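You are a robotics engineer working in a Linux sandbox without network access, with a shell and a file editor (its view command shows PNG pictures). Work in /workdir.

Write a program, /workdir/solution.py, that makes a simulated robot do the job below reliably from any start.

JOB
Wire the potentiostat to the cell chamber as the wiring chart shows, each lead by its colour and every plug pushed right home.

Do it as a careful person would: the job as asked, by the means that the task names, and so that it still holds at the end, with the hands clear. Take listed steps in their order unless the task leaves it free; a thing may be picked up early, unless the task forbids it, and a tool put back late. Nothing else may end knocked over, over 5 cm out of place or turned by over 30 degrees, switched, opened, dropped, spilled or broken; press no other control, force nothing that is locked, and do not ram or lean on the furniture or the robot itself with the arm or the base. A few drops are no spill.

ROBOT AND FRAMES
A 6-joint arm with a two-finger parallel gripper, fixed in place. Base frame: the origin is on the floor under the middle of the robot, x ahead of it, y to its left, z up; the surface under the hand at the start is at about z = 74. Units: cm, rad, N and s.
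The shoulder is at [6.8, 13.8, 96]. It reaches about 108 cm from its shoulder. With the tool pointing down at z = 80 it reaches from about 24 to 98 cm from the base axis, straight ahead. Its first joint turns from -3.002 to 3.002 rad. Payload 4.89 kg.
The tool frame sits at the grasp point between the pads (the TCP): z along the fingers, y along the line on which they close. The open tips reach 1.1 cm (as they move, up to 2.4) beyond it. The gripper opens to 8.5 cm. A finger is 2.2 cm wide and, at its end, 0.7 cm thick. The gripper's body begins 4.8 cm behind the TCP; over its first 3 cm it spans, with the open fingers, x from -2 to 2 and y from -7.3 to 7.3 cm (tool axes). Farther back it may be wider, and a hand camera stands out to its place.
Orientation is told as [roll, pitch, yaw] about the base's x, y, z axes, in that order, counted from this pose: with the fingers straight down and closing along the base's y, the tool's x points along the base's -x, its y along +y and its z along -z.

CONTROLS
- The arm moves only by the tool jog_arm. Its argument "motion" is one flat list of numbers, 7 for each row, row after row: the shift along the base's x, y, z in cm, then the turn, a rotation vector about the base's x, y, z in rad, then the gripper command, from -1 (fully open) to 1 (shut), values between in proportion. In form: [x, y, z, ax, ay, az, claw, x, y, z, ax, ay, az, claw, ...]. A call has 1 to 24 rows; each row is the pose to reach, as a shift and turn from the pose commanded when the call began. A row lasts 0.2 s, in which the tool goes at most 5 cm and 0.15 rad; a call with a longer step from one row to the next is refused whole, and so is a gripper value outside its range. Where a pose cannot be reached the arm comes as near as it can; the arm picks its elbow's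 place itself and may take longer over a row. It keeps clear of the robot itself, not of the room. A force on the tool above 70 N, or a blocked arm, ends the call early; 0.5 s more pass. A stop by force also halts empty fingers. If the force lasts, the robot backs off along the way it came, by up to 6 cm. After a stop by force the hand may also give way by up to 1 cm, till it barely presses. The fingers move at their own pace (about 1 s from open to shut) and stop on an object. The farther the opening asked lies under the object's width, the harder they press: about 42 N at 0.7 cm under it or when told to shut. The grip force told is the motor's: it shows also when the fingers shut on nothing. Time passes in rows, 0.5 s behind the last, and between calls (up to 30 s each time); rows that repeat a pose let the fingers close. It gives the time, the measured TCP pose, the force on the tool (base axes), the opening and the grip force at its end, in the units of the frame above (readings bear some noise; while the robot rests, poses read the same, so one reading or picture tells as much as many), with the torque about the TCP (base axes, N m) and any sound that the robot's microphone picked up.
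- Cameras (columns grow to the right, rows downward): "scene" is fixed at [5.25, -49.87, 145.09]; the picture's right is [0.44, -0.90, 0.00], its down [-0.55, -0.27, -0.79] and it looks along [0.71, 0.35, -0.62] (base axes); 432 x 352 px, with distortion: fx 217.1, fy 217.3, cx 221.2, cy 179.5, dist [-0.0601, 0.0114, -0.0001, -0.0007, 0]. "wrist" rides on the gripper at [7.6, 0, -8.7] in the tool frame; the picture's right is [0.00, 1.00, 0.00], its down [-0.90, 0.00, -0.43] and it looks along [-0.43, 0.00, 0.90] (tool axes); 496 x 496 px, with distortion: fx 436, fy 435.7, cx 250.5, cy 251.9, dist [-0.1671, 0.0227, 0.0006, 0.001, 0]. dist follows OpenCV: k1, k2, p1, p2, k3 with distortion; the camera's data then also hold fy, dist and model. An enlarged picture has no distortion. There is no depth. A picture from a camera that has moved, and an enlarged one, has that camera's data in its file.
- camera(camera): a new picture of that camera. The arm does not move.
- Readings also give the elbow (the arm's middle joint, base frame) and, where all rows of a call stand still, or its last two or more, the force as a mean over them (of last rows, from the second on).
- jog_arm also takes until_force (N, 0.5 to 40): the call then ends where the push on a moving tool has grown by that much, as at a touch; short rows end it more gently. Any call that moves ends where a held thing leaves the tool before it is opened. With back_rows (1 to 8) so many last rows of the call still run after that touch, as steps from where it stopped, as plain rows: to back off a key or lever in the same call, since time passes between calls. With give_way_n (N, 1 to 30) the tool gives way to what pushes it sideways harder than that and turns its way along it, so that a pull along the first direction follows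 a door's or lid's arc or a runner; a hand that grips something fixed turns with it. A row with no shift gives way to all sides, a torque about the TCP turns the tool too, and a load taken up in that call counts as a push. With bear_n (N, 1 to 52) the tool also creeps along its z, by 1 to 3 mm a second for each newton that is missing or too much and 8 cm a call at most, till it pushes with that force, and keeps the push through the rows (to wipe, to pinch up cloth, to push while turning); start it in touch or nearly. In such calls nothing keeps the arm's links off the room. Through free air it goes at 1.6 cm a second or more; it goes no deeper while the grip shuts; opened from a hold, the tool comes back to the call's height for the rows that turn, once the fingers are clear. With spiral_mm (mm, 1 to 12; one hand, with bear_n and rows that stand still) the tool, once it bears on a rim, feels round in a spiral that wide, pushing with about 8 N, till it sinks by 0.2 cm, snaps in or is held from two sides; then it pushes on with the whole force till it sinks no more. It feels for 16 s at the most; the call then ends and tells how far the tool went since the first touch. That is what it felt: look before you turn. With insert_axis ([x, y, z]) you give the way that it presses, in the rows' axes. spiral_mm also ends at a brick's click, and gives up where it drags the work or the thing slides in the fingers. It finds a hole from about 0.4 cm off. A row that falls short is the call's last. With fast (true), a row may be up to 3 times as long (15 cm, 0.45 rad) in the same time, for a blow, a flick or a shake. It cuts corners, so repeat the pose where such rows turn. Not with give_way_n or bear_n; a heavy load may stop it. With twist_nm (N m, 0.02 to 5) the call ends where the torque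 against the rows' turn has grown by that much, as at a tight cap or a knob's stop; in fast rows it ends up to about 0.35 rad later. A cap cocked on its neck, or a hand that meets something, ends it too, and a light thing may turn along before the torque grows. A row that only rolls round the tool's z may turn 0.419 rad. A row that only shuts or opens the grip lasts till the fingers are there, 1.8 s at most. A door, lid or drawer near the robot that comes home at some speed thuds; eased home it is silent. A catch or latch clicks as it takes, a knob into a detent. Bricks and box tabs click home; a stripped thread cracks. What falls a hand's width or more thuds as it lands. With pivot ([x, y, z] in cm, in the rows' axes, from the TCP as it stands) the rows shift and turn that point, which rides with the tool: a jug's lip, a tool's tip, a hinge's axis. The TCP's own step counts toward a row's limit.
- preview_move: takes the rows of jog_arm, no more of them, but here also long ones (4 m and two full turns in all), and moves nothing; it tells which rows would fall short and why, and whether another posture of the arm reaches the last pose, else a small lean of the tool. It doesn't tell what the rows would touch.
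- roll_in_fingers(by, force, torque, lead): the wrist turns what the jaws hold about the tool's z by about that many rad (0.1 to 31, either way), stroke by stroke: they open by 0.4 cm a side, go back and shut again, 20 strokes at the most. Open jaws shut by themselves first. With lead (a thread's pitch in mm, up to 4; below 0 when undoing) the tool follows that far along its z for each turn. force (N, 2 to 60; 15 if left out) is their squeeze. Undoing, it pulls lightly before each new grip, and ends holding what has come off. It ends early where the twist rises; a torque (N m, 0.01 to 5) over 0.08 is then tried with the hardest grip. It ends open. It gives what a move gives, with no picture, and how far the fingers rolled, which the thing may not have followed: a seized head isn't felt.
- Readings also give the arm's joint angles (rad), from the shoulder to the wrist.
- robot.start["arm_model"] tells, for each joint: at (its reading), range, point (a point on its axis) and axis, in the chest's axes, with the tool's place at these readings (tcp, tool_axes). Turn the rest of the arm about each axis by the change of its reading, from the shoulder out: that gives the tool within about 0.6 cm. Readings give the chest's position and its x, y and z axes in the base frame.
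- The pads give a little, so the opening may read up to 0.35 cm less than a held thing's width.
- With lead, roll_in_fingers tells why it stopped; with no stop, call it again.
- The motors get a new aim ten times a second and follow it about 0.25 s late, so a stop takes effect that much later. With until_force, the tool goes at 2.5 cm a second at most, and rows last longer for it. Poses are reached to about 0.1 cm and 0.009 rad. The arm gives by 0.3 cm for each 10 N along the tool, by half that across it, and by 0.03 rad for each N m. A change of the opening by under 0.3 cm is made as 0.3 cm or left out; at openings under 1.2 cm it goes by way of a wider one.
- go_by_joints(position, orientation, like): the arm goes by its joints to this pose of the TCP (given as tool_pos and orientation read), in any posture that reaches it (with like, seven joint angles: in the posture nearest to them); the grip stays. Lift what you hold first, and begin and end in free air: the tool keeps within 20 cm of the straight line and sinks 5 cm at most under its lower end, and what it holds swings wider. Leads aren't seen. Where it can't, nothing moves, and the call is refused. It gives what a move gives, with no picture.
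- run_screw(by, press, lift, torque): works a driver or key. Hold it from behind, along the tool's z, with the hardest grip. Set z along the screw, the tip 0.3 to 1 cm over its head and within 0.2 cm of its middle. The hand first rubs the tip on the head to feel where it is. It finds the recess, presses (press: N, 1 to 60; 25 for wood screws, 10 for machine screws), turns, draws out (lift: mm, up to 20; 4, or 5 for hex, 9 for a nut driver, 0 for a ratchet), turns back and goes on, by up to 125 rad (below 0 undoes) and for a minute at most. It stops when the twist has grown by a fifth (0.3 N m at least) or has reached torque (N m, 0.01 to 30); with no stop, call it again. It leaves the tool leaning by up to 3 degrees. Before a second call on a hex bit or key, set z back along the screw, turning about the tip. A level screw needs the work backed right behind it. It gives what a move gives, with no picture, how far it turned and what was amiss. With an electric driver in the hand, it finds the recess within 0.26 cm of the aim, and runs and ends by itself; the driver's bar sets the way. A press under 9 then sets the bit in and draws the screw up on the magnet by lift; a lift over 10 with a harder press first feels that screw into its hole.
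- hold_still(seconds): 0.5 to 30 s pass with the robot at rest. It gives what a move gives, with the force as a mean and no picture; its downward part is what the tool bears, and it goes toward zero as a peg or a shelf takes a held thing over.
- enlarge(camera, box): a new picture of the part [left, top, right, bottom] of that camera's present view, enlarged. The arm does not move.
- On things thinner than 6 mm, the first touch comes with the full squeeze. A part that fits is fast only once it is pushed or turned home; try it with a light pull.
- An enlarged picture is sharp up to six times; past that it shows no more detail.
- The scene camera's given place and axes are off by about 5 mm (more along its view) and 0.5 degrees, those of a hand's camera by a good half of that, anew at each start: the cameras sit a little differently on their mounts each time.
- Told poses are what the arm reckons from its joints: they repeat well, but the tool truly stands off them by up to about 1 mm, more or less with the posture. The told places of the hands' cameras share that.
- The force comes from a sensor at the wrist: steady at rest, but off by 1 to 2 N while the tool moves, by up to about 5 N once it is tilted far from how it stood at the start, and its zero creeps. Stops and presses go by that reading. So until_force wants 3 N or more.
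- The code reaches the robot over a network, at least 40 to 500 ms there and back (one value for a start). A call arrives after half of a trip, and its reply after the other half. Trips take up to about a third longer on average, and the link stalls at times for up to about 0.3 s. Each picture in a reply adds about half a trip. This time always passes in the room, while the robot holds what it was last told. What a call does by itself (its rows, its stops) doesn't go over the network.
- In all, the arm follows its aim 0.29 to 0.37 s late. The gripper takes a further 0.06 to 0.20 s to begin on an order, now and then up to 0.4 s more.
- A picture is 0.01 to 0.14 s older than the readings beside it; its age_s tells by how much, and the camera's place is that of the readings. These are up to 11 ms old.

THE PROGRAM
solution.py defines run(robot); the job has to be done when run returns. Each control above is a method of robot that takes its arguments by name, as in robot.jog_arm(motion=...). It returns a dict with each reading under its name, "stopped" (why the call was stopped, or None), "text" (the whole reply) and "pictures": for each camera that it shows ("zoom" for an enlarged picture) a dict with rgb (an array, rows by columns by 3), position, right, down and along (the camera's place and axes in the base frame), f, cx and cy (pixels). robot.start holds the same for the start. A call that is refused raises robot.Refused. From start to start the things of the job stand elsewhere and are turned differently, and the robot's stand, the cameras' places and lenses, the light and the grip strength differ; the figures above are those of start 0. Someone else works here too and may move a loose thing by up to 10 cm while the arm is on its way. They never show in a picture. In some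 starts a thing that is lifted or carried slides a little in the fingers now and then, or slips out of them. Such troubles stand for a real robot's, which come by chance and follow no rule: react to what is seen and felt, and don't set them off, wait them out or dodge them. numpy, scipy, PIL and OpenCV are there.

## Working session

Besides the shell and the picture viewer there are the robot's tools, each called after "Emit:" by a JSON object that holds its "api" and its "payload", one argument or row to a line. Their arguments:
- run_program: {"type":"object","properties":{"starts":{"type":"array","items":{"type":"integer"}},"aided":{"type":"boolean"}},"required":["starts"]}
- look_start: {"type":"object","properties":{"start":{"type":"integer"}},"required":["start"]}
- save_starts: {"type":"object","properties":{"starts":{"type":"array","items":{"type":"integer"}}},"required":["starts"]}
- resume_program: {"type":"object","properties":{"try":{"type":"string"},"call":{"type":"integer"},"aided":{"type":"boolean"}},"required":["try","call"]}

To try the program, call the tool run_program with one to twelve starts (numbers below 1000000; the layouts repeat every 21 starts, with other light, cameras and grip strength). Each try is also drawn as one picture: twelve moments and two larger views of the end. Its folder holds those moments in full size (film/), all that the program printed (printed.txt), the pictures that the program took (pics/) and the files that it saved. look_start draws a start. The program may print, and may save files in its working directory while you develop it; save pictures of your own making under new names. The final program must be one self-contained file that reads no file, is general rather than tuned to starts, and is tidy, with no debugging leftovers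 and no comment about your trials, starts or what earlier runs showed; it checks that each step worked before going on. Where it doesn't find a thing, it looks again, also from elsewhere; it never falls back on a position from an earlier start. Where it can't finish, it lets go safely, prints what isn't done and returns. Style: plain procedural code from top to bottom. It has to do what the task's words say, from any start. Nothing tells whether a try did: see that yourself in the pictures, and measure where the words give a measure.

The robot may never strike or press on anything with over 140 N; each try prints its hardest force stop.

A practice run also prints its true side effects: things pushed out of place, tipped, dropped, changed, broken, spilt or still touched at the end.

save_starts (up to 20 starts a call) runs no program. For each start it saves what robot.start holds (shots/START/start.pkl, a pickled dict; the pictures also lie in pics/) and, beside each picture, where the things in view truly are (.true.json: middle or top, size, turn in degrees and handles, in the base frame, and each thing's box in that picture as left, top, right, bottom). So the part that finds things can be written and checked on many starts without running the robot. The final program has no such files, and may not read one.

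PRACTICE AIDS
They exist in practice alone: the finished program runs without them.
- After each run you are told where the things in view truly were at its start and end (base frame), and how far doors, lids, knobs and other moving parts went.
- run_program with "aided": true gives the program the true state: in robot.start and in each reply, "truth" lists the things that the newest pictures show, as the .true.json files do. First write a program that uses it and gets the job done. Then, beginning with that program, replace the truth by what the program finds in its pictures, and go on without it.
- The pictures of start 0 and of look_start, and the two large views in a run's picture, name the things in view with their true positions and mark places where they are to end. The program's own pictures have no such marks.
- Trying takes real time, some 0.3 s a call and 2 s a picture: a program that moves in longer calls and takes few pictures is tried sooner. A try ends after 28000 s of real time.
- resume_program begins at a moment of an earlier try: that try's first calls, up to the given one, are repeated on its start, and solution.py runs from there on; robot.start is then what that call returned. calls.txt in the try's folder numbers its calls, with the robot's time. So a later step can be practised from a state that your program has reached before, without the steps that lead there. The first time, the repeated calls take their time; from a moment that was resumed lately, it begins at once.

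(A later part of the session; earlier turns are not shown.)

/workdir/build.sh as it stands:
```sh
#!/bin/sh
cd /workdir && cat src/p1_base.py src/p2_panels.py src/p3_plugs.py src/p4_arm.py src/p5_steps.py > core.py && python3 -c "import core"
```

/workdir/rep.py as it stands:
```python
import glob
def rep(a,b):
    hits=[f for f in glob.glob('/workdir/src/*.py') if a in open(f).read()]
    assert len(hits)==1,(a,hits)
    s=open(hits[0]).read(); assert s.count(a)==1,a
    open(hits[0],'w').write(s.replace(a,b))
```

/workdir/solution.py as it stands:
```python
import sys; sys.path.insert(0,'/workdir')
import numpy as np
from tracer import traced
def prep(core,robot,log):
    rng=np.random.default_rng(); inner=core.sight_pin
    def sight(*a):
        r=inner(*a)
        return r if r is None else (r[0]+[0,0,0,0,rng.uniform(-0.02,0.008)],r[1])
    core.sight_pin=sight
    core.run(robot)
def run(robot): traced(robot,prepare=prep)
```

```bash
cd /workdir && cat src/p3_plugs.py src/p4_arm.py; sed -n 300,332p src/p5_steps.py
```

```text
# ---------------------------------------------------------------- seeing the plugs

def map_bench(job, view, low, high, step=0.1, height=PLUG_RADIUS):
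    """A plan of part of the bench that tells for each colour how much each spot shows it, from 0 to 1."""
    grid = bench_grid(low, high, step, BENCH + height)
    colours, seen = sample(view, grid)
    for name, pose in job['boxes'].items():
        depth, width, height = BOX_SIZE[name]
        seen &= ~hidden_by(view, grid, place(pose, [0, 0, 0]), level_axes(pose[2]),
                           (0, -width / 2 - 0.2, 0), (depth + 0.2, width / 2 + 0.2, height + 0.1))
    for side in (-1, 1):
        seen &= ~hidden_by(view, grid, view['tcp'], view['tool'].T * [[1], [side], [1]],
                           (-3, view['opening'] / 2 - 0.1, -6), (1.3, 8, FINGERTIP))
    top = seen & (grid[..., 0] > job['edge'] + 0.5)
    plan = {'grid': grid, 'step': step, 'seen': seen}
    if top.sum() < 200:
        return dict(plan, **{name: np.zeros(seen.shape) for name in list(TINT) + ['white']})
    colours = colours - np.median(colours[top], 0)
    tint = colours[..., [0, 2]] - colours[..., 1:2]
    for name, wanted in TINT.items():
        along, astray = tint @ wanted, np.abs(tint @ [wanted[1], -wanted[0]])
        plan[name] = np.clip(((along - astray) / np.dot(wanted, wanted) - 0.15) / 0.45, 0, 1) * seen
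    light = np.clip(128 + 80 * colours.mean(-1) * top, 0, 255).astype(np.uint8)
    lighter = (light.astype(float) - cv2.medianBlur(light, int(2.5 / step) * 2 + 1)) / 80
    paleness = np.clip((0.45 - np.linalg.norm(tint - [0.12, -0.08], axis=-1)) / 0.2, 0, 1)
    plan['white'] = np.clip((lighter - 0.1) / 0.25, 0, 1) * paleness * seen
    return plan


def read_plan(plan, layer, poses, along, across):
    """The mean of a layer of the plan over a patch of spots, for each pose (x, y, yaw)."""
    spots = place(poses, lattice(along, across, [0]))[..., :2]
    cells = (spots - plan['grid'][0, 0, :2]) / plan['step']
    return ndimage.map_coordinates(layer, np.moveaxis(cells, -1, 0), order=1).mean(-1)


def plug_match(plan, colour, poses):
    """How much the plan shows a plug of that colour at each pose (x, y, yaw); 1 is perfect."""
    own, body = plan[colour], np.linspace(-2.7, -0.3, 5)
    return (0.6 * read_plan(plan, own, poses, body, (-0.38, 0, 0.38))
            - 0.4 * read_plan(plan, own, poses, body, (-1.05, 1.05))
            + 0.2 * read_plan(plan, own, poses, (-3.4, -3.9, -4.4, -4.8), [0])
            - 0.2 * read_plan(plan, own, poses, (-3.9, -4.4), (-0.65, 0.65))
            - 0.3 * read_plan(plan, own, poses, (0.5, 1.0), (-0.5, 0.5))
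            - 0.2 * read_plan(plan, own, poses, (2.3, 2.7, 3.1), [0])
            + 0.2 * read_plan(plan, plan['gold'] - own * (colour != 'yellow'), poses, (0.6, 1.0, 1.4), [0]))


def spot_plugs(plan, colour):
    """The plugs of one colour on the plan as (match, pose), the clearest first."""
    blob = cv2.GaussianBlur(plan[colour].astype(np.float32), (0, 0), 0.5 / plan['step'])
    peaks = (blob == ndimage.maximum_filter(blob, int(1.5 / plan['step']))) & (blob > 0.4)
    ways = lattice(np.arange(0, 2 * np.pi, 0.13), np.arange(0.3, 2.8, 0.3))
    fronts = np.c_[ways[:, 1] * np.cos(ways[:, 0]), ways[:, 1] * np.sin(ways[:, 0]), ways[:, 0]]
    found = []
    for x, y, _ in plan['grid'][peaks][np.argsort(-blob[peaks])[:12]]:
        guesses = fronts + [x, y, 0]
        pose, match = climb(lambda poses: plug_match(plan, colour, poses),
                            guesses[np.argmax(plug_match(plan, colour, guesses))], np.diag([0.1, 0.1, 0.06]), 2)
        found.append((match, np.array([pose[0], pose[1], BENCH + PLUG_RADIUS, wrap(pose[2]), 0.0])))
    kept = []
    for match, plug in sorted(found, key=lambda entry: -entry[0]):
        if match > 0.55 and all(np.linalg.norm(middle_of(plug) - middle_of(other)) > 1.1 for _, other in kept):
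            kept.append((match, plug))
    return kept


def middle_of(plug):
    return plug[:3] - BODY / 2 * pin_axis(plug)


def outline_match(view, plugs):
    """For each plug pose, how well the outlines of pin, body and tail lie on edges in the picture."""
    axis = pin_axis(plugs)[:, None]
    front = plugs[:, None, :3]
    ray = unit(front - 1.3 * axis - view['at'])
    side = unit(np.cross(axis, ray))
    ahead = np.cross(ray, side)
    rim = np.cross(side, axis) * -np.sign((axis * ray).sum(-1, keepdims=True))
    shape = np.concatenate([OUTLINE, OUTLINE * [1, -1, 1, -1, 1]])
    points = front + shape[:, :1] * axis + shape[:, 1:2] * side + shape[:, 2:3] * rim
    normals = shape[:, 3:4] * side + shape[:, 4:] * ahead
    pixel = np.linalg.norm(plugs[0, :3] - view['at']) / view['f']
    return contrast(view, points, normals, (1.5 * pixel, max(0.06, 2.2 * pixel), 0.15)).mean(-1)


def fit_plug(views, plug, firmness):
    """The plug's pose refined on its outline, and the match; firmness holds its height and rise near the given."""
    def score(plugs):
        lifted = plugs[:, 2] - GRIP_BACK * np.sin(plugs[:, 4] - plug[4]) - plug[2]
        doubt = 0.3 * (lifted / 0.1) ** 2 + np.log1p(((plugs[:, 4] - plug[4]) / 0.01) ** 2)
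        return np.mean([outline_match(view, plugs) for view in views], 0) - firmness * doubt

    ahead, left, _ = level_axes(plug[3])
    ray = unit(middle_of(plug) - views[-1]['at'])
    strides = [[*ahead * 0.12, 0, 0], [*left * 0.12, 0, 0], [*ray * 0.2, 0, 0],
               [*left * 0.06, 0.04, 0], [*UP * 0.08, 0, 0.04]]
    return climb(score, plug, strides, 4)


def right_way_round(view, plug):
    """Of a plug and its reverse, the one whose outline fits the view better, and the match."""
    reverse = np.r_[plug[:3] - (BODY + 0.2) * pin_axis(plug), wrap(plug[3] + np.pi), 0]
    return max((fit_plug([view], way, 0.01) for way in (plug, reverse)), key=lambda fit: fit[1])


def locate_plug(views, plug):
    """The pose and match of a plug spotted in the last view, which may lie either way round, raised or tilted."""
    ray = unit(middle_of(plug) - views[-1]['at'])
    way, tilt, nearer, along = lattice((1, -1), np.arange(-1, 1.01, 0.1), np.arange(0, 3, 0.4),
                                       np.arange(-1.2, 1.25, 0.15)).T[..., None]
    axis = unit(way * pin_axis(plug) + tilt * ray)
    fronts = middle_of(plug) - nearer * ray + (along + BODY / 2) * axis
    plugs = np.c_[fronts, np.arctan2(axis[:, 1], axis[:, 0]), np.arcsin(axis[:, 2])]
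    plugs = plugs[fronts[:, 2] + np.minimum(PIN * axis[:, 2] + 0.4, -BODY * axis[:, 2]) > BENCH + 0.2]
    matches = sum(outline_match(view, plugs) for view in views)
    return max((fit_plug(views, guess, 0.0005) for guess in plugs[np.argsort(-matches)[:5]]), key=lambda fit: fit[1])
# ---------------------------------------------------------------- the arm and its camera

def hand_pose(job):
    """The TCP's (x, y, z, roll, pitch, yaw), with the yaw counted as the wrist is wound."""
    pose = np.r_[job['now']['tool_pos'], job['now']['orientation']]
    joints = job['now']['joint angles']
    pose[5] += 2 * np.pi * np.round((joints[0] - joints[6] - pose[5]) / (2 * np.pi))
    return pose


def arm_turn(point):
    """The angle of the first joint with the TCP over a point."""
    return np.arctan2(point[1], point[0] - 6) - np.arcsin(min(1, 13.4 / np.hypot(point[0] - 6, point[1])))


def wound(point, heading):
    """The yaw nearest to a heading that the wrist can take with the TCP over that point."""
    return arm_turn(point) + np.clip(wrap(heading - arm_turn(point)), -WRIST_TURN, WRIST_TURN)


def jog(job, steps, **limits):
    """Runs rows of shift and turn with the present grip; tells whether they ran to their end."""
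    claw = float(np.clip(1 - 2 * job['opening'] / 8.52, -1, 1))
    job['now'] = job['robot'].jog_arm(motion=[float(value) for step in steps for value in (*step, claw)], **limits)
    job['snapped'] |= 'snap' in str(job['now'].get('heard'))
    return not job['now']['stopped']


def move(job, goal, stride=4.5, **limits):
    """Goes straight to a pose of the TCP; tells whether it got there unhindered."""
    goal = np.r_[goal[:5], np.clip(goal[5], arm_turn(goal) - WRIST_TURN, arm_turn(goal) + WRIST_TURN)]
    for _ in range(12):
        here = hand_pose(job)
        way = goal - here
        count = int(np.ceil(max(np.linalg.norm(way[:3]) / stride, np.linalg.norm(way[3:]) / 0.14, 1)))
        steps = [[*way[:3] * part, *Rotation.from_matrix(
                  tool_axes(here[3:] + way[3:] * part) @ tool_axes(here[3:]).T).as_rotvec()]
                 for part in np.arange(1, min(count, 20) + 1) / count]
        if not jog(job, steps, **limits):
            return False
        if count <= 20:
            break
    return np.linalg.norm(hand_pose(job)[:3] - goal[:3]) < 1


def shift(job, offset, stride=4.5, **limits):
    return move(job, hand_pose(job) + [*offset, 0, 0, 0], stride, **limits)


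def rise_to(job, height, **limits):
    gap = height - hand_pose(job)[2]
    return gap < 0.3 or shift(job, gap * UP, **limits)


def set_grip(job, opening):
    job['opening'] = opening
    jog(job, [np.zeros(6)])


def holds_plug(job):
    return 0.9 < job['now']['gripper_width'] < 1.45


def finish_view(job, picture):
    return dict(make_view(picture, job['mount']), tcp=np.array(job['now']['tool_pos']),
                tool=tool_axes(job['now']['orientation']), opening=job['now']['gripper_width'])


def look(job):
    return finish_view(job, job['robot'].camera(camera='wrist')['pictures']['wrist'])


def look_closely(job, point, reach):
    """An enlarged view of what lies within reach of a point."""
    lens, pose = job['lens'], hand_pose(job)
    tool = tool_axes(pose[3:])
    camera = dict(lens, at=pose[:3] + tool @ lens['at'], axes=lens['axes'] @ tool.T)
    half = np.clip(reach * lens['f'] / np.linalg.norm(point - camera['at']), 42, lens['size'] / 2)
    u, v = np.clip(project(camera, point), half, lens['size'] - half)
    box = [int(u - half), int(v - half), int(u + half), int(v + half)]
    return finish_view(job, job['robot'].enlarge(camera='wrist', box=box)['pictures']['zoom'])


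def facing(job, point, distance, yaw, pitch, above=0.0):
    """The pose of the TCP from which the camera sees a point at that distance, above its middle by an angle."""
    tool = tool_axes([0, pitch, yaw])
    sight = tool @ ([0, -np.sin(above), np.cos(above)] @ job['lens']['axes'])
    return np.r_[point - distance * sight - tool @ job['lens']['at'], 0, pitch, yaw]


    """The point nearest to (x, y) over which the arm reaches the hoisting height."""
    offset = np.array([x - 6, y])
    return np.r_[offset * min(1, FARTHEST / np.linalg.norm(offset)) + [6, 0], HOIST]


def hoist(job):
    """Draws the whole lead out toward the robot and up, till it hangs clear of the boxes and the other leads."""
    here = hand_pose(job)
    x = min(max(here[0] - 12, job['edge'] + 7, NEAREST + 2), front_of_boxes(job) - 8)
    span = np.sqrt(max(FARTHEST ** 2 - (x - 6) ** 2, 400))
    top = within_hoist(x, np.clip(here[1], -span, span))
    if carry(job, [here + [*2 * UP, 0, 0, 0]] + upright([[x, here[1], CARRY + 4], top], here[5]), 2, until_force=8):
        return True
    # A cord that is caught under a box comes free under a firmer pull from right above, which eases that side up.
    # The hand leans out for it, both to reach there and to take the pull along the plug.
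    sides = [place(pose, [7, side, 0]) for pose in job['boxes'].values() for side in (-11, 11)]
    side = min(sides, key=lambda side: np.hypot(side[1] - here[1], max(side[0] - here[0] - 30, 0)))
    way = [np.r_[side[:2], z, 0, -0.9, arm_turn(side)] for z in (max(hand_pose(job)[2], BENCH + 22), HOIST + 1)]
    return holds_plug(job) and carry(job, way + upright([top], arm_turn(top)), 2, until_force=22)


def clear_spot(job, colour, wish):
    """A spot near the wished one that is clear of other leads, the boxes, the bench's edge and the robot."""
    plan = map_bench(job, look(job), (job['edge'], wish[1] - 22), (wish[0] + 8, wish[1] + 22), 0.2)
    cords = ndimage.gaussian_filter(np.max([plan[other] for other in CHART if other != colour], 0), 3 / plan['step'])
    x, y, _ = np.moveaxis(plan['grid'], -1, 0)
    overstep = [job['edge'] + 8 - x, NEAREST + 4 - np.hypot(x, y), np.hypot(x + TRAIL - 6, y) - LANDING_REACH]
    cost = 40 * cords + ~plan['seen'] + np.hypot(x - wish[0], y - wish[1]) / 8 + 2 * np.maximum(overstep, 0).sum(0)
    for name, pose in job['boxes'].items():
        half = np.array(BOX_SIZE[name][:2]) / 2
        beyond = np.maximum(np.abs(in_axes_of(pose, plan['grid'])[..., :2] - [half[0], 0]) - half, 0)
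        cost += np.maximum(11 - np.linalg.norm(beyond, axis=-1), 0) / 2
    job['seen'][colour] = plan['grid'].reshape(-1, 3)[np.argmin(cost)]
```

```bash
cd /workdir && python3 - <<'EOF'
from rep import rep
rep('''    """The pose of the TCP that puts the held plug's tip at a point, with the pin level."""
    pose = np.array([0, 0, 0, 0, held[4], yaw])''','''    """The pose of the TCP that puts the held plug's tip at a point, with the pin level or a hair below it."""
    pose = np.array([0, 0, 0, 0, held[4] - 0.004, yaw])''')
rep('''            if likeness > 0.56:
''','''            # A box that still stands where it stood needs less proof.
            if likeness > (0.48 if np.linalg.norm(found - pose) < 0.3 else 0.56):
''')
EOF
./build.sh && cp core.py solution.py && awk 'length>120' solution.py | wc -l && python3 -m pyflakes solution.py 2>&1 | head; grep -n "open(\|import \|print(" solution.py; wc -l solution.py
```

```text
0
python3.13: No module named pyflakes
7:import itertools
9:import cv2
10:import numpy as np
11:from scipy import ndimage, optimize
12:from scipy.spatial.transform import Rotation
1150:    print('Not done: ' + '; '.join(undone) if undone else 'Done: all ten plugs are home.')
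1150 solution.py
```

Emit:
{"api": "run_program", "payload": {
  "starts": [101,123,110,113,94,120,105,106,107,112,118,119]
}}

```text
start 101: the program ran to its end; ended at 808 s after 343 calls; force stops 0; side effects: none; picture: runs/027_start101/film.png
truly, at the start (base frame, cm): yellow lead middle [71.1, 67.8, 74.2]; yellow plug middle [56.3, 72.0, 74.6], turned -97.0 degrees; yellow plug middle [55.7, 67.6, 74.6], turned -97.0 degrees; blue lead middle [56.0, 53.7, 74.2]; blue plug middle [42.9, 61.7, 74.6], turned -114.0 degrees; blue plug middle [41.2, 57.7, 74.6], turned -114.0 degrees; red lead middle [64.6, 43.6, 74.2]; red plug middle [49.5, 46.8, 74.6], turned -94.0 degrees; red plug middle [49.2, 42.4, 74.6], turned -94.0 degrees; white lead middle [68.4, 3.6, 74.2]; white plug middle [53.1, 4.1, 74.6], turned -84.0 degrees; white plug middle [53.5, -0.3, 74.6], turned -84.0 degrees; green lead middle [61.8, -14.2, 74.2]; green plug middle [48.3, -21.5, 74.6], turned -54.0 degrees; green plug middle [50.9, -25.0, 74.6], turned -54.0 degrees
truly, at the end (base frame, cm): yellow lead middle [48.3, 10.7, 75.8]; yellow plug middle [60.9, 1.5, 77.0], turned 91.0 degrees; yellow plug middle [63.0, 23.0, 77.0], turned -62.0 degrees; blue lead middle [46.1, 16.6, 76.0]; blue plug middle [60.8, 8.7, 77.0], turned 91.0 degrees; blue plug middle [58.0, 32.5, 77.0], turned -62.0 degrees; red lead middle [50.1, 24.5, 75.2]; red plug middle [60.6, 15.9, 77.0], turned 91.0 degrees; red plug middle [61.3, 26.1, 77.0], turned -72.0 degrees; white lead middle [49.6, 15.5, 77.0]; white plug middle [59.6, 29.3, 77.0], turned 118.0 degrees; white plug middle [60.7, 12.3, 77.0], turned 72.0 degrees; green lead middle [45.8, 18.1, 75.4]; green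 plug middle [60.8, 5.1, 77.0], turned 91.0 degrees; green plug middle [56.3, 35.7, 77.0], turned 118.0 degrees; cell chamber middle [67.0, 8.9, 77.9], turned -89.0 degrees
Done: all ten plugs are home.

start 123: the program ran to its end; ended at 819 s after 335 calls; force stops 0; side effects: none; picture: runs/027_start123/film.png
truly, at the start (base frame, cm): yellow lead middle [73.8, 57.4, 74.4]; yellow plug middle [61.6, 66.8, 74.6], turned -116.0 degrees; yellow plug middle [59.2, 62.6, 74.6], turned -117.0 degrees; blue lead middle [75.7, 58.4, 74.3]; blue plug middle [60.8, 57.1, 74.6], turned -83.0 degrees; blue plug middle [61.1, 53.0, 74.6], turned -83.0 degrees; red lead middle [78.6, 51.1, 74.4]; red plug middle [64.1, 48.5, 74.6], turned -70.0 degrees; red plug middle [64.3, 43.9, 74.6], turned -69.0 degrees; white lead middle [63.4, -0.4, 74.2]; white plug middle [48.0, -0.2, 74.6], turned -83.0 degrees; white plug middle [48.6, -4.6, 74.6], turned -83.0 degrees; green lead middle [79.3, -23.4, 74.2]; green plug middle [64.3, -20.2, 74.6], turned -94.0 degrees; green plug middle [64.0, -24.6, 74.6], turned -94.0 degrees; cell chamber middle [60.2, 17.6, 77.9], turned -96.0 degrees
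truly, at the end (base frame, cm): yellow lead middle [47.5, 15.8, 75.0]; yellow plug middle [52.2, 1.1, 77.0], turned 84.0 degrees; yellow plug middle [67.7, 23.3, 77.0], turned 90.0 degrees; blue lead middle [48.0, 23.9, 75.2]; blue plug middle [53.0, 8.2, 77.0], turned 84.0 degrees; blue plug middle [67.7, 34.1, 77.0], turned 90.0 degrees; red lead middle [47.8, 25.6, 75.0]; red plug middle [53.8, 15.4, 77.0], turned 84.0 degrees; red plug middle [67.7, 26.9, 77.0], turned 90.0 degrees; white lead middle [47.9, 25.3, 75.0]; white plug middle [53.4, 11.8, 77.0], turned 84.0 degrees; white plug middle [67.7, 30.5, 77.0], turned 90.0 degrees; green lead middle [49.8, 23.4, 76.4]; green plug middle [67.7, 37.7, 77.0], turned 90.0 degrees; green plug middle [52.6, 4.7, 77.0], turned -96.0 degrees; cell chamber middle [59.3, 7.5, 77.9], turned -96.0 degrees
Done: all ten plugs are home.

start 110: the program ran to its end; ended at 895 s after 369 calls; force stops 0; side effects: none; picture: runs/027_start110/film.png
truly, at the start (base frame, cm): yellow lead middle [79.0, 55.1, 74.2]; yellow plug middle [63.6, 54.5, 74.6], turned -80.0 degrees; yellow plug middle [64.4, 50.2, 74.6], turned -80.0 degrees; blue lead middle [62.2, 48.7, 74.2]; blue plug middle [46.9, 48.4, 74.6], turned -55.0 degrees; blue plug middle [49.5, 44.9, 74.6], turned -55.0 degrees; red lead middle [72.3, 35.6, 74.2]; red plug middle [57.6, 33.2, 74.6], turned -82.0 degrees; red plug middle [58.2, 28.9, 74.6], turned -82.0 degrees; white lead middle [60.1, -14.1, 74.6]; white plug middle [51.9, -4.7, 74.6], turned -66.0 degrees; white plug middle [53.7, -8.7, 74.6], turned -66.0 degrees; green lead middle [62.8, -14.5, 74.2]; green plug middle [47.7, -17.5, 74.6], turned -70.0 degrees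; green plug middle [49.2, -21.6, 74.6], turned -70.0 degrees; potentiostat middle [71.1, 20.9, 77.6], turned -86.0 degrees
truly, at the end (base frame, cm): yellow lead middle [50.6, 3.3, 78.1]; yellow plug middle [57.7, -7.4, 77.0], turned 71.0 degrees; yellow plug middle [64.8, 13.3, 77.0], turned 93.0 degrees; blue lead middle [49.8, 15.4, 75.6]; blue plug middle [60.1, -0.7, 77.0], turned 70.0 degrees; blue plug middle [64.1, 24.1, 77.0], turned 94.0 degrees; red lead middle [49.2, 10.0, 76.8]; red plug middle [62.6, 6.1, 77.0], turned 70.0 degrees; red plug middle [64.6, 16.9, 77.0], turned -86.0 degrees; white lead middle [49.1, 10.6, 75.0]; white plug middle [64.4, 20.5, 77.0], turned 94.0 degrees; white plug middle [61.4, 2.7, 77.0], turned -110.0 degrees; green lead middle [49.1, 12.6, 76.7]; green plug middle [59.0, -4.1, 77.0], turned -112.0 degrees; green plug middle [63.9, 27.7, 77.0], turned 94.0 degrees; cell chamber middle [66.1, -2.8, 77.9], turned -110.0 degrees
Done: all ten plugs are home.

start 113: the program ran to its end; ended at 755 s after 322 calls; force stops 0; side effects: none; picture: runs/027_start113/film.png
truly, at the start (base frame, cm): yellow lead middle [68.7, 40.7, 74.2]; yellow plug middle [57.1, 50.9, 74.6], turned -123.0 degrees; yellow plug middle [54.7, 47.3, 74.6], turned -123.0 degrees; blue lead middle [51.0, 35.1, 74.2]; blue plug middle [39.1, 44.8, 74.6], turned -121.0 degrees; blue plug middle [36.9, 41.0, 74.6], turned -121.0 degrees; red lead middle [70.0, 28.2, 74.2]; red plug middle [54.8, 25.9, 74.6], turned -73.0 degrees; red plug middle [56.0, 21.7, 74.7], turned -72.0 degrees; white lead middle [51.7, -5.9, 74.2]; white plug middle [37.1, -10.7, 74.6], turned -64.0 degrees; white plug middle [39.0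, -14.6, 74.6], turned -64.0 degrees; green lead middle [53.6, -30.8, 74.2]; green plug middle [41.8, -21.0, 74.6], turned -122.0 degrees; potentiostat middle [68.0, 16.6, 77.6], turned -90.0 degrees
truly, at the end (base frame, cm): yellow lead middle [48.6, 0.9, 75.0]; yellow plug middle [61.7, 11.9, 77.0], turned 79.0 degrees; yellow plug middle [58.0, -13.6, 77.0], turned 85.0 degrees; blue lead middle [48.6, 9.5, 75.4]; blue plug middle [58.5, -6.4, 77.0], turned 85.0 degrees; blue plug middle [63.9, 22.5, 77.0], turned 78.0 degrees; red lead middle [49.9, 11.8, 75.9]; red plug middle [62.5, 15.4, 77.0], turned 79.0 degrees; red plug middle [59.1, 0.8, 77.0], turned 85.0 degrees; white lead middle [47.4, 9.8, 75.4]; white plug middle [63.2, 19.0, 77.0], turned 78.0 degrees; white plug middle [58.8, -2.8, 77.0], turned -95.0 degrees; green lead middle [51.2, 10.5, 77.2]; green plug middle [58.3, -10.0, 77.0], turned -95.0 degrees; cell chamber middle [64.8, -6.9, 77.9], turned -94.0 degrees; wiring chart middle [87.8, -0.3, 90.2], turned -82.0 degrees
Done: all ten plugs are home.

start 94: the program ran to its end; ended at 732 s after 323 calls; force stops 0; side effects: none; picture: runs/027_start94/film.png
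truly, at the start (base frame, cm): yellow lead middle [73.2, 60.0, 74.2]; blue lead middle [63.3, 45.9, 74.2]; blue plug middle [47.9, 44.8, 74.6], turned -94.0 degrees; red lead middle [68.0, 30.0, 74.2]; red plug middle [53.3, 34.4, 74.6], turned -98.0 degrees; red plug middle [52.6, 30.0, 74.6], turned -98.0 degrees; white lead middle [62.7, -22.4, 74.2]; white plug middle [48.6, -16.2, 74.6], turned -106.0 degrees; white plug middle [47.5, -20.5, 74.6], turned -105.0 degrees; green lead middle [70.2, -25.2, 74.4]; green plug middle [55.2, -29.3, 74.6], turned -67.0 degrees; green plug middle [57.6, -33.5, 74.6], turned -68.0 degrees; potentiostat middle [66.7, 20.2, 77.6], turned -79.0 degrees; cell chamber middle [66.3, -4.5, 77.9], turned -104.0 degrees; wiring chart middle [87.8, 2.5, 90.2], turned -81.0 degrees
truly, at the end (base frame, cm): yellow lead middle [46.1, 0.3, 75.8]; yellow plug middle [58.5, -9.9, 77.0], turned 76.0 degrees; yellow plug middle [61.3, 11.5, 77.0], turned -64.0 degrees; blue lead middle [46.5, 7.8, 75.5]; blue plug middle [56.7, 21.3, 77.0], turned 116.0 degrees; blue plug middle [60.2, -2.9, 77.0], turned 76.0 degrees; red lead middle [47.2, 10.8, 75.2]; red plug middle [62.0, 4.0, 77.0], turned 76.0 degrees; red plug middle [59.8, 14.8, 77.0], turned -64.0 degrees; white lead middle [46.5, 7.8, 75.1]; white plug middle [58.2, 18.0, 77.0], turned 116.0 degrees; white plug middle [61.1, 0.6, 77.0], turned 76.0 degrees; green lead middle [44.5, 8.1, 75.2]; green plug middle [59.3, -6.4, 77.0], turned 76.0 degrees; cell chamber middle [66.3, -4.5, 77.9], turned -104.0 degrees; wiring chart middle [87.8, 2.5, 90.2], turned -81.0 degrees
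Done: all ten plugs are home.

start 120: the program ran to its end; ended at 708 s after 341 calls; force stops 0; side effects: none; picture: runs/027_start120/film.png
truly, at the start (base frame, cm): yellow lead middle [57.7, 52.9, 74.5]; yellow plug middle [44.5, 61.0, 74.6], turned -112.0 degrees; yellow plug middle [42.8, 56.8, 74.6], turned -117.0 degrees; blue lead middle [56.0, 56.3, 74.2]; blue plug middle [42.1, 49.8, 74.6], turned -57.0 degrees; blue plug middle [44.4, 46.1, 74.6], turned -61.0 degrees; red lead middle [61.7, 47.5, 74.4]; red plug middle [48.0, 40.6, 74.6], turned -53.0 degrees; red plug middle [50.4, 36.9, 74.6], turned -58.0 degrees; white lead middle [51.4, -23.2, 74.3]; white plug middle [39.3, -13.2, 74.6], turned -123.0 degrees; white plug middle [36.3, -19.7, 74.6], turned -111.0 degrees; green lead middle [55.1, -26.2, 74.4]; green plug middle [39.8, -26.1, 74.6], turned -88.0 degrees; green plug middle [40.3, -29.9, 74.6], turned -83.0 degrees; potentiostat middle [67.1, 20.1, 77.6], turned -85.0 degrees
truly, at the end (base frame, cm): yellow lead middle [44.1, 6.5, 75.0]; yellow plug middle [61.0, 12.2, 77.0], turned 95.0 degrees; yellow plug middle [49.5, -8.1, 77.0], turned 64.0 degrees; blue lead middle [44.6, 13.2, 75.9]; blue plug middle [60.0, 23.0, 77.0], turned 96.0 degrees; blue plug middle [52.5, -1.6, 77.0], turned 65.0 degrees; red lead middle [44.6, 14.0, 75.8]; red plug middle [60.7, 15.8, 77.0], turned 95.0 degrees; red plug middle [55.6, 4.9, 77.0], turned -115.0 degrees; white lead middle [43.7, 13.4, 76.2]; white plug middle [60.3, 19.4, 77.0], turned 95.0 degrees; white plug middle [54.1, 1.7, 77.0], turned -115.0 degrees; green lead middle [43.2, 13.9, 75.5]; green plug middle [59.7, 26.6, 77.0], turned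 -85.0 degrees; green plug middle [51.0, -4.8, 77.0], turned -115.0 degrees; cell chamber middle [58.2, -4.3, 77.9], turned -115.0 degrees
Done: all ten plugs are home.

start 105: the program ran to its end; ended at 741 s after 341 calls; force stops 0; side effects: none; picture: runs/027_start105/film.png
truly, at the start (base frame, cm): yellow lead middle [58.1, 58.0, 74.2]; yellow plug middle [43.6, 52.7, 74.6], turned -62.0 degrees; yellow plug middle [45.7, 48.9, 74.6], turned -62.0 degrees; blue lead middle [67.9, 44.0, 74.2]; blue plug middle [52.6, 44.1, 74.6], turned -82.0 degrees; blue plug middle [53.2, 39.7, 74.6], turned -82.0 degrees; red lead middle [66.1, 26.7, 74.2]; red plug middle [51.8, 24.0, 74.6], turned -85.0 degrees; red plug middle [52.2, 19.6, 74.6], turned -85.0 degrees; white lead middle [66.7, -26.7, 74.3]; white plug middle [55.2, -16.5, 74.6], turned -124.0 degrees; white plug middle [52.9, -20.2, 74.6], turned -122.0 degrees; green lead middle [69.9, -23.4, 74.4]; green plug middle [56.7, -31.4, 74.6], turned -50.0 degrees; green plug middle [59.7, -34.7, 74.6], turned -48.0 degrees; potentiostat middle [73.4, 16.9, 77.6], turned -85.0 degrees
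truly, at the end (base frame, cm): yellow lead middle [50.7, -0.6, 75.0]; yellow plug middle [61.7, -13.6, 77.0], turned 83.0 degrees; yellow plug middle [67.3, 9.2, 77.0], turned 95.0 degrees; blue lead middle [51.3, 6.2, 76.3]; blue plug middle [62.6, -6.4, 77.0], turned 83.0 degrees; blue plug middle [66.4, 19.9, 77.0], turned -85.0 degrees; red lead middle [50.5, 7.4, 75.4]; red plug middle [63.6, 0.7, 77.0], turned 82.0 degrees; red plug middle [67.0, 12.7, 77.0], turned 85.0 degrees; white lead middle [50.8, 9.0, 75.2]; white plug middle [63.1, -2.8, 77.0], turned 83.0 degrees; white plug middle [66.7, 16.3, 77.0], turned 95.0 degrees; green lead middle [52.0, 7.8, 75.5]; green plug middle [62.2, -10.0, 77.0], turned 82.0 degrees; cell chamber middle [68.9, -7.2, 77.9], turned -97.0 degrees; potentiostat middle [73.4, 16.9, 77.6], turned -85.0 degrees
Done: all ten plugs are home.

start 106: the program ran to its end; ended at 751 s after 347 calls; force stops 0; side effects: none; picture: runs/027_start106/film.png
truly, at the start (base frame, cm): yellow lead middle [71.6, 54.7, 74.2]; yellow plug middle [59.3, 63.9, 74.6], turned -118.0 degrees; yellow plug middle [57.2, 60.0, 74.6], turned -118.0 degrees; blue lead middle [64.5, 48.9, 74.2]; blue plug middle [49.8, 53.4, 74.6], turned -99.0 degrees; blue plug middle [49.1, 49.0, 74.6], turned -99.0 degrees; red lead middle [70.8, 32.0, 74.2]; red plug middle [55.4, 33.0, 74.6], turned -85.0 degrees; red plug middle [55.8, 28.6, 74.6], turned -85.0 degrees; white lead middle [66.0, -20.7, 74.2]; white plug middle [55.6, -9.4, 74.6], turned -129.0 degrees; white plug middle [52.8, -12.8, 74.6], turned -129.0 degrees; green lead middle [55.1, -2.5, 74.2]; green plug middle [41.7, -10.1, 74.6], turned -52.0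 degrees; green plug middle [44.4, -13.6, 74.6], turned -52.0 degrees
truly, at the end (base frame, cm): yellow lead middle [51.1, 6.8, 75.9]; yellow plug middle [64.5, -3.5, 77.0], turned 81.0 degrees; yellow plug middle [65.6, 18.7, 77.0], turned -75.0 degrees; blue lead middle [52.3, 15.3, 75.5]; blue plug middle [62.9, 29.2, 77.0], turned 104.0 degrees; blue plug middle [65.7, 3.6, 77.0], turned 81.0 degrees; red lead middle [51.3, 14.2, 74.9]; red plug middle [66.8, 10.7, 77.0], turned 81.0 degrees; red plug middle [64.7, 22.2, 77.0], turned 104.0 degrees; white lead middle [50.6, 15.9, 75.1]; white plug middle [66.2, 7.2, 77.0], turned 81.0 degrees; white plug middle [63.8, 25.7, 77.0], turned 104.0 degrees; green lead middle [51.0, 15.8, 75.4]; green plug middle [65.1, 0.1, 77.0], turned 81.0 degrees; green plug middle [62.0, 32.6, 77.0], turned 104.0 degrees; cell chamber middle [71.9, 2.6, 77.9], turned -99.0 degrees
Done: all ten plugs are home.

start 107: the program ran to its end; ended at 815 s after 381 calls; force stops 0; side effects: none; picture: runs/027_start107/film.png
truly, at the start (base frame, cm): yellow lead middle [67.6, 59.4, 74.2]; blue lead middle [68.7, 54.2, 74.4]; red lead middle [57.9, 30.8, 74.2]; red plug middle [43.4, 36.0, 74.6], turned -101.0 degrees; white lead middle [60.2, -17.6, 74.4]; white plug middle [47.2, -9.6, 74.6], turned -113.0 degrees; white plug middle [45.5, -13.4, 74.6], turned -113.0 degrees; green lead middle [60.4, -18.5, 74.3]; green plug middle [46.0, -23.7, 74.6], turned -62.0 degrees; green plug middle [48.0, -27.6, 74.6], turned -68.0 degrees; cell chamber middle [65.2, 1.8, 77.9], turned -107.0 degrees; potentiostat middle [69.2, 26.6, 77.6], turned -84.0 degrees; wiring chart middle [90.9, 14.4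, 90.2], turned -95.0 degrees
truly, at the end (base frame, cm): yellow lead middle [46.2, 10.0, 74.9]; yellow plug middle [57.0, -3.2, 77.0], turned 73.0 degrees; yellow plug middle [63.1, 18.7, 77.0], turned 96.0 degrees; blue lead middle [48.7, 17.4, 76.3]; blue plug middle [62.0, 29.4, 77.0], turned 96.0 degrees; blue plug middle [59.2, 3.6, 77.0], turned 73.0 degrees; red lead middle [48.0, 18.3, 76.0]; red plug middle [61.3, 10.5, 77.0], turned 73.0 degrees; red plug middle [62.8, 22.3, 77.0], turned -84.0 degrees; white lead middle [48.5, 17.8, 75.2]; white plug middle [62.3, 25.8, 77.0], turned 96.0 degrees; white plug middle [60.2, 7.1, 77.0], turned 73.0 degrees; green lead middle [47.6, 18.0, 75.3]; green plug middle [58.1, 0.2, 77.0], turned -108.0 degrees; cell chamber middle [65.2, 1.7, 77.9], turned -107.0 degrees; potentiostat middle [69.2, 26.6, 77.6], turned -84.0 degrees
Done: all ten plugs are home.

start 112: the program ran to its end; ended at 815 s after 331 calls; force stops 0; side effects: none; picture: runs/027_start112/film.png
truly, at the start (base frame, cm): yellow lead middle [80.3, 56.7, 74.2]; blue lead middle [61.3, 41.4, 74.2]; red lead middle [68.7, 30.8, 74.2]; red plug middle [55.9, 22.4, 74.6], turned -65.0 degrees; white lead middle [73.0, -7.2, 74.2]; white plug middle [57.7, -8.9, 74.6], turned -76.0 degrees; white plug middle [58.8, -13.1, 74.6], turned -76.0 degrees; green lead middle [65.6, -19.4, 74.2]; green plug middle [50.3, -21.2, 74.6], turned -75.0 degrees; green plug middle [51.5, -25.5, 74.6], turned -75.0 degrees; cell chamber middle [74.0, -2.5, 77.9], turned -90.0 degrees; potentiostat middle [76.8, 19.3, 77.6], turned -88.0 degrees
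truly, at the end (base frame, cm): yellow lead middle [54.9, 1.1, 75.8]; yellow plug middle [67.7, -9.7, 77.0], turned 90.0 degrees; yellow plug middle [70.2, 11.9, 77.0], turned -88.0 degrees; blue lead middle [57.0, 10.3, 75.6]; blue plug middle [69.9, 22.7, 77.0], turned 92.0 degrees; blue plug middle [67.7, -2.5, 77.0], turned 90.0 degrees; red lead middle [54.8, 10.1, 75.0]; red plug middle [70.1, 15.5, 77.0], turned 92.0 degrees; red plug middle [67.7, 4.7, 77.0], turned 90.0 degrees; white lead middle [54.6, 10.8, 75.4]; white plug middle [67.7, 1.1, 77.0], turned 90.0 degrees; white plug middle [70.0, 19.1, 77.0], turned 92.0 degrees; green lead middle [56.5, 10.6, 75.2]; green plug middle [67.7, -6.1, 77.0], turned 90.0 degrees; green plug middle [69.7, 26.3, 77.0], turned 92.0 degrees; cell chamber middle [74.0, -2.5, 77.9], turned -90.0 degrees
Done: all ten plugs are home.

start 118: the program ran to its end; ended at 782 s after 355 calls; force stops 0; side effects: none; picture: runs/027_start118/film.png
truly, at the start (base frame, cm): yellow lead middle [73.1, 67.0, 74.2]; yellow plug middle [59.0, 60.8, 74.6], turned -58.0 degrees; yellow plug middle [61.3, 57.0, 74.6], turned -58.0 degrees; blue lead middle [61.3, 47.7, 74.3]; blue plug middle [48.9, 56.7, 74.6], turned -118.0 degrees; blue plug middle [46.8, 52.8, 74.6], turned -118.0 degrees; red lead middle [62.9, 39.9, 74.3]; red plug middle [48.1, 42.8, 74.6], turned -94.0 degrees; red plug middle [47.3, 38.5, 74.6], turned -92.0 degrees; white lead middle [74.5, -11.2, 74.2]; white plug middle [59.2, -12.3, 74.6], turned -78.0 degrees; white plug middle [60.1, -16.6, 74.6], turned -78.0 degrees; green lead middle [76.1, -34.2, 74.2]; green plug middle [61.9, -28.2, 74.6], turned -105.0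 degrees; green plug middle [60.8, -32.5, 74.6], turned -105.0 degrees; potentiostat middle [67.5, 24.6, 77.6], turned -93.0 degrees
truly, at the end (base frame, cm): yellow lead middle [46.1, 6.9, 76.1]; yellow plug middle [59.9, -4.3, 77.0], turned 82.0 degrees; yellow plug middle [60.4, 17.8, 77.0], turned -93.0 degrees; blue lead middle [47.4, 16.0, 75.7]; blue plug middle [60.9, 28.6, 77.0], turned -180.0 degrees; blue plug middle [60.9, 2.9, 77.0], turned -98.0 degrees; red lead middle [46.5, 14.8, 75.1]; red plug middle [61.8, 10.0, 77.0], turned 83.0 degrees; red plug middle [60.6, 21.4, 77.0], turned 87.0 degrees; white lead middle [46.7, 16.9, 75.4]; white plug middle [61.4, 6.4, 77.0], turned 82.0 degrees; white plug middle [60.7, 25.0, 77.0], turned 87.0 degrees; green lead middle [48.7, 16.6, 75.9]; green plug middle [61.1, 32.2, 77.0], turned 87.0 degrees; green plug middle [60.4, -0.7, 77.0], turned -98.0 degrees; cell chamber middle [67.1, 2.0, 77.9], turned -98.0 degrees
Done: all ten plugs are home.

start 119: the program ran to its end; ended at 851 s after 319 calls; force stops 0; side effects: none; picture: runs/027_start119/film.png
truly, at the start (base frame, cm): yellow lead middle [59.7, 57.9, 74.2]; blue lead middle [57.2, 48.7, 74.2]; blue plug middle [42.5, 44.5, 74.6], turned -66.0 degrees; blue plug middle [44.3, 40.5, 74.6], turned -66.0 degrees; red lead middle [50.9, 14.8, 74.2]; red plug middle [39.9, 25.6, 74.6], turned -126.0 degrees; red plug middle [37.3, 22.0, 74.6], turned -126.0 degrees; white lead middle [60.9, -20.7, 74.2]; white plug middle [46.1, -16.4, 74.6], turned -98.0 degrees; white plug middle [45.5, -20.7, 74.6], turned -98.0 degrees; green lead middle [70.0, -32.7, 74.2]; green plug middle [55.1, -36.4, 74.6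], turned -68.0 degrees; green plug middle [56.7, -40.4, 74.6], turned -68.0 degrees; potentiostat middle [66.9, 17.5, 77.6], turned -84.0 degrees; cell chamber middle [65.9, -6.1, 77.9], turned -91.0 degrees; wiring chart middle [86.6, 1.9, 90.2], turned -90.0 degrees
truly, at the end (base frame, cm): yellow lead middle [47.9, -1.8, 75.0]; yellow plug middle [60.9, 9.7, 77.0], turned 96.0 degrees; yellow plug middle [59.5, -13.3, 77.0], turned 89.0 degrees; blue lead middle [46.4, 6.9, 75.4]; blue plug middle [59.8, 20.4, 77.0], turned -84.0 degrees; blue plug middle [59.6, -6.1, 77.0], turned 89.0 degrees; red lead middle [45.6, 5.6, 75.9]; red plug middle [59.7, 1.1, 77.0], turned 89.0 degrees; red plug middle [60.5, 13.3, 77.0], turned -84.0 degrees; white lead middle [46.9, 7.3, 75.4]; white plug middle [60.2, 16.8, 77.0], turned 96.0 degrees; white plug middle [59.7, -2.5, 77.0], turned 89.0 degrees; green lead middle [47.4, 7.2, 75.8]; green plug middle [59.6, -9.7, 77.0], turned 89.0 degrees; green plug middle [59.4, 24.0, 77.0], turned 96.0 degrees; cell chamber middle [65.9, -6.1, 77.9], turned -91.0 degrees
Done: all ten plugs are home.
```

```bash
cd /workdir && ls runs/027_start101 && cat runs/027_start101/printed.txt | head -5 && tail -3 runs/027_start101/calls.txt | cut -c1-300 && ls runs/027_start101/film && cat verify.py | head -50
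```

```text
calls.txt
film
film.png
pics
printed.txt
solution.py
Done: all ten plugs are home.
341 805.1 s camera
342 805.6 s enlarge
343 807.6 s jog_arm
00_0s.png
01_25s.png
02_79s.png
03_104s.png
04_135s.png
05_169s.png
06_246s.png
07_311s.png
08_403s.png
09_503s.png
10_694s.png
11_808s.png
import sys,numpy as np,tr,core
for d in sys.argv[1:]:
    T=tr.truths(tr.records(d)); ns=sorted(T)[-4:]; out=[]
    for name,key in(('potentiostat','potentiostat'),('chamber','cell chamber')):
        B=[x for n in sorted(T) for x in T[n] or [] if x['name']==key][-1]
        yaw=np.radians((B['yaw']+90+90)%180-90); depth=core.BOX_SIZE[name][0]
        pose=np.r_[np.array(B['centre'][:2])-depth/2*core.level_axes(yaw)[0,:2],yaw]
        for c in core.CHART:
            P=[core.in_axes_of(pose,x['centre'])-core.SOCKETS[core.socket_of(c,name)] for n in ns for x in T[n] or [] if x['name']==c+' plug']
            e=min(P,key=np.linalg.norm); out.append('%+.1f'%(e[0]+0.8)+('' if np.abs(e[1:]).max()<0.25 else '!%s'%np.round(e,1)))
    print(d,' '.join(out))
```

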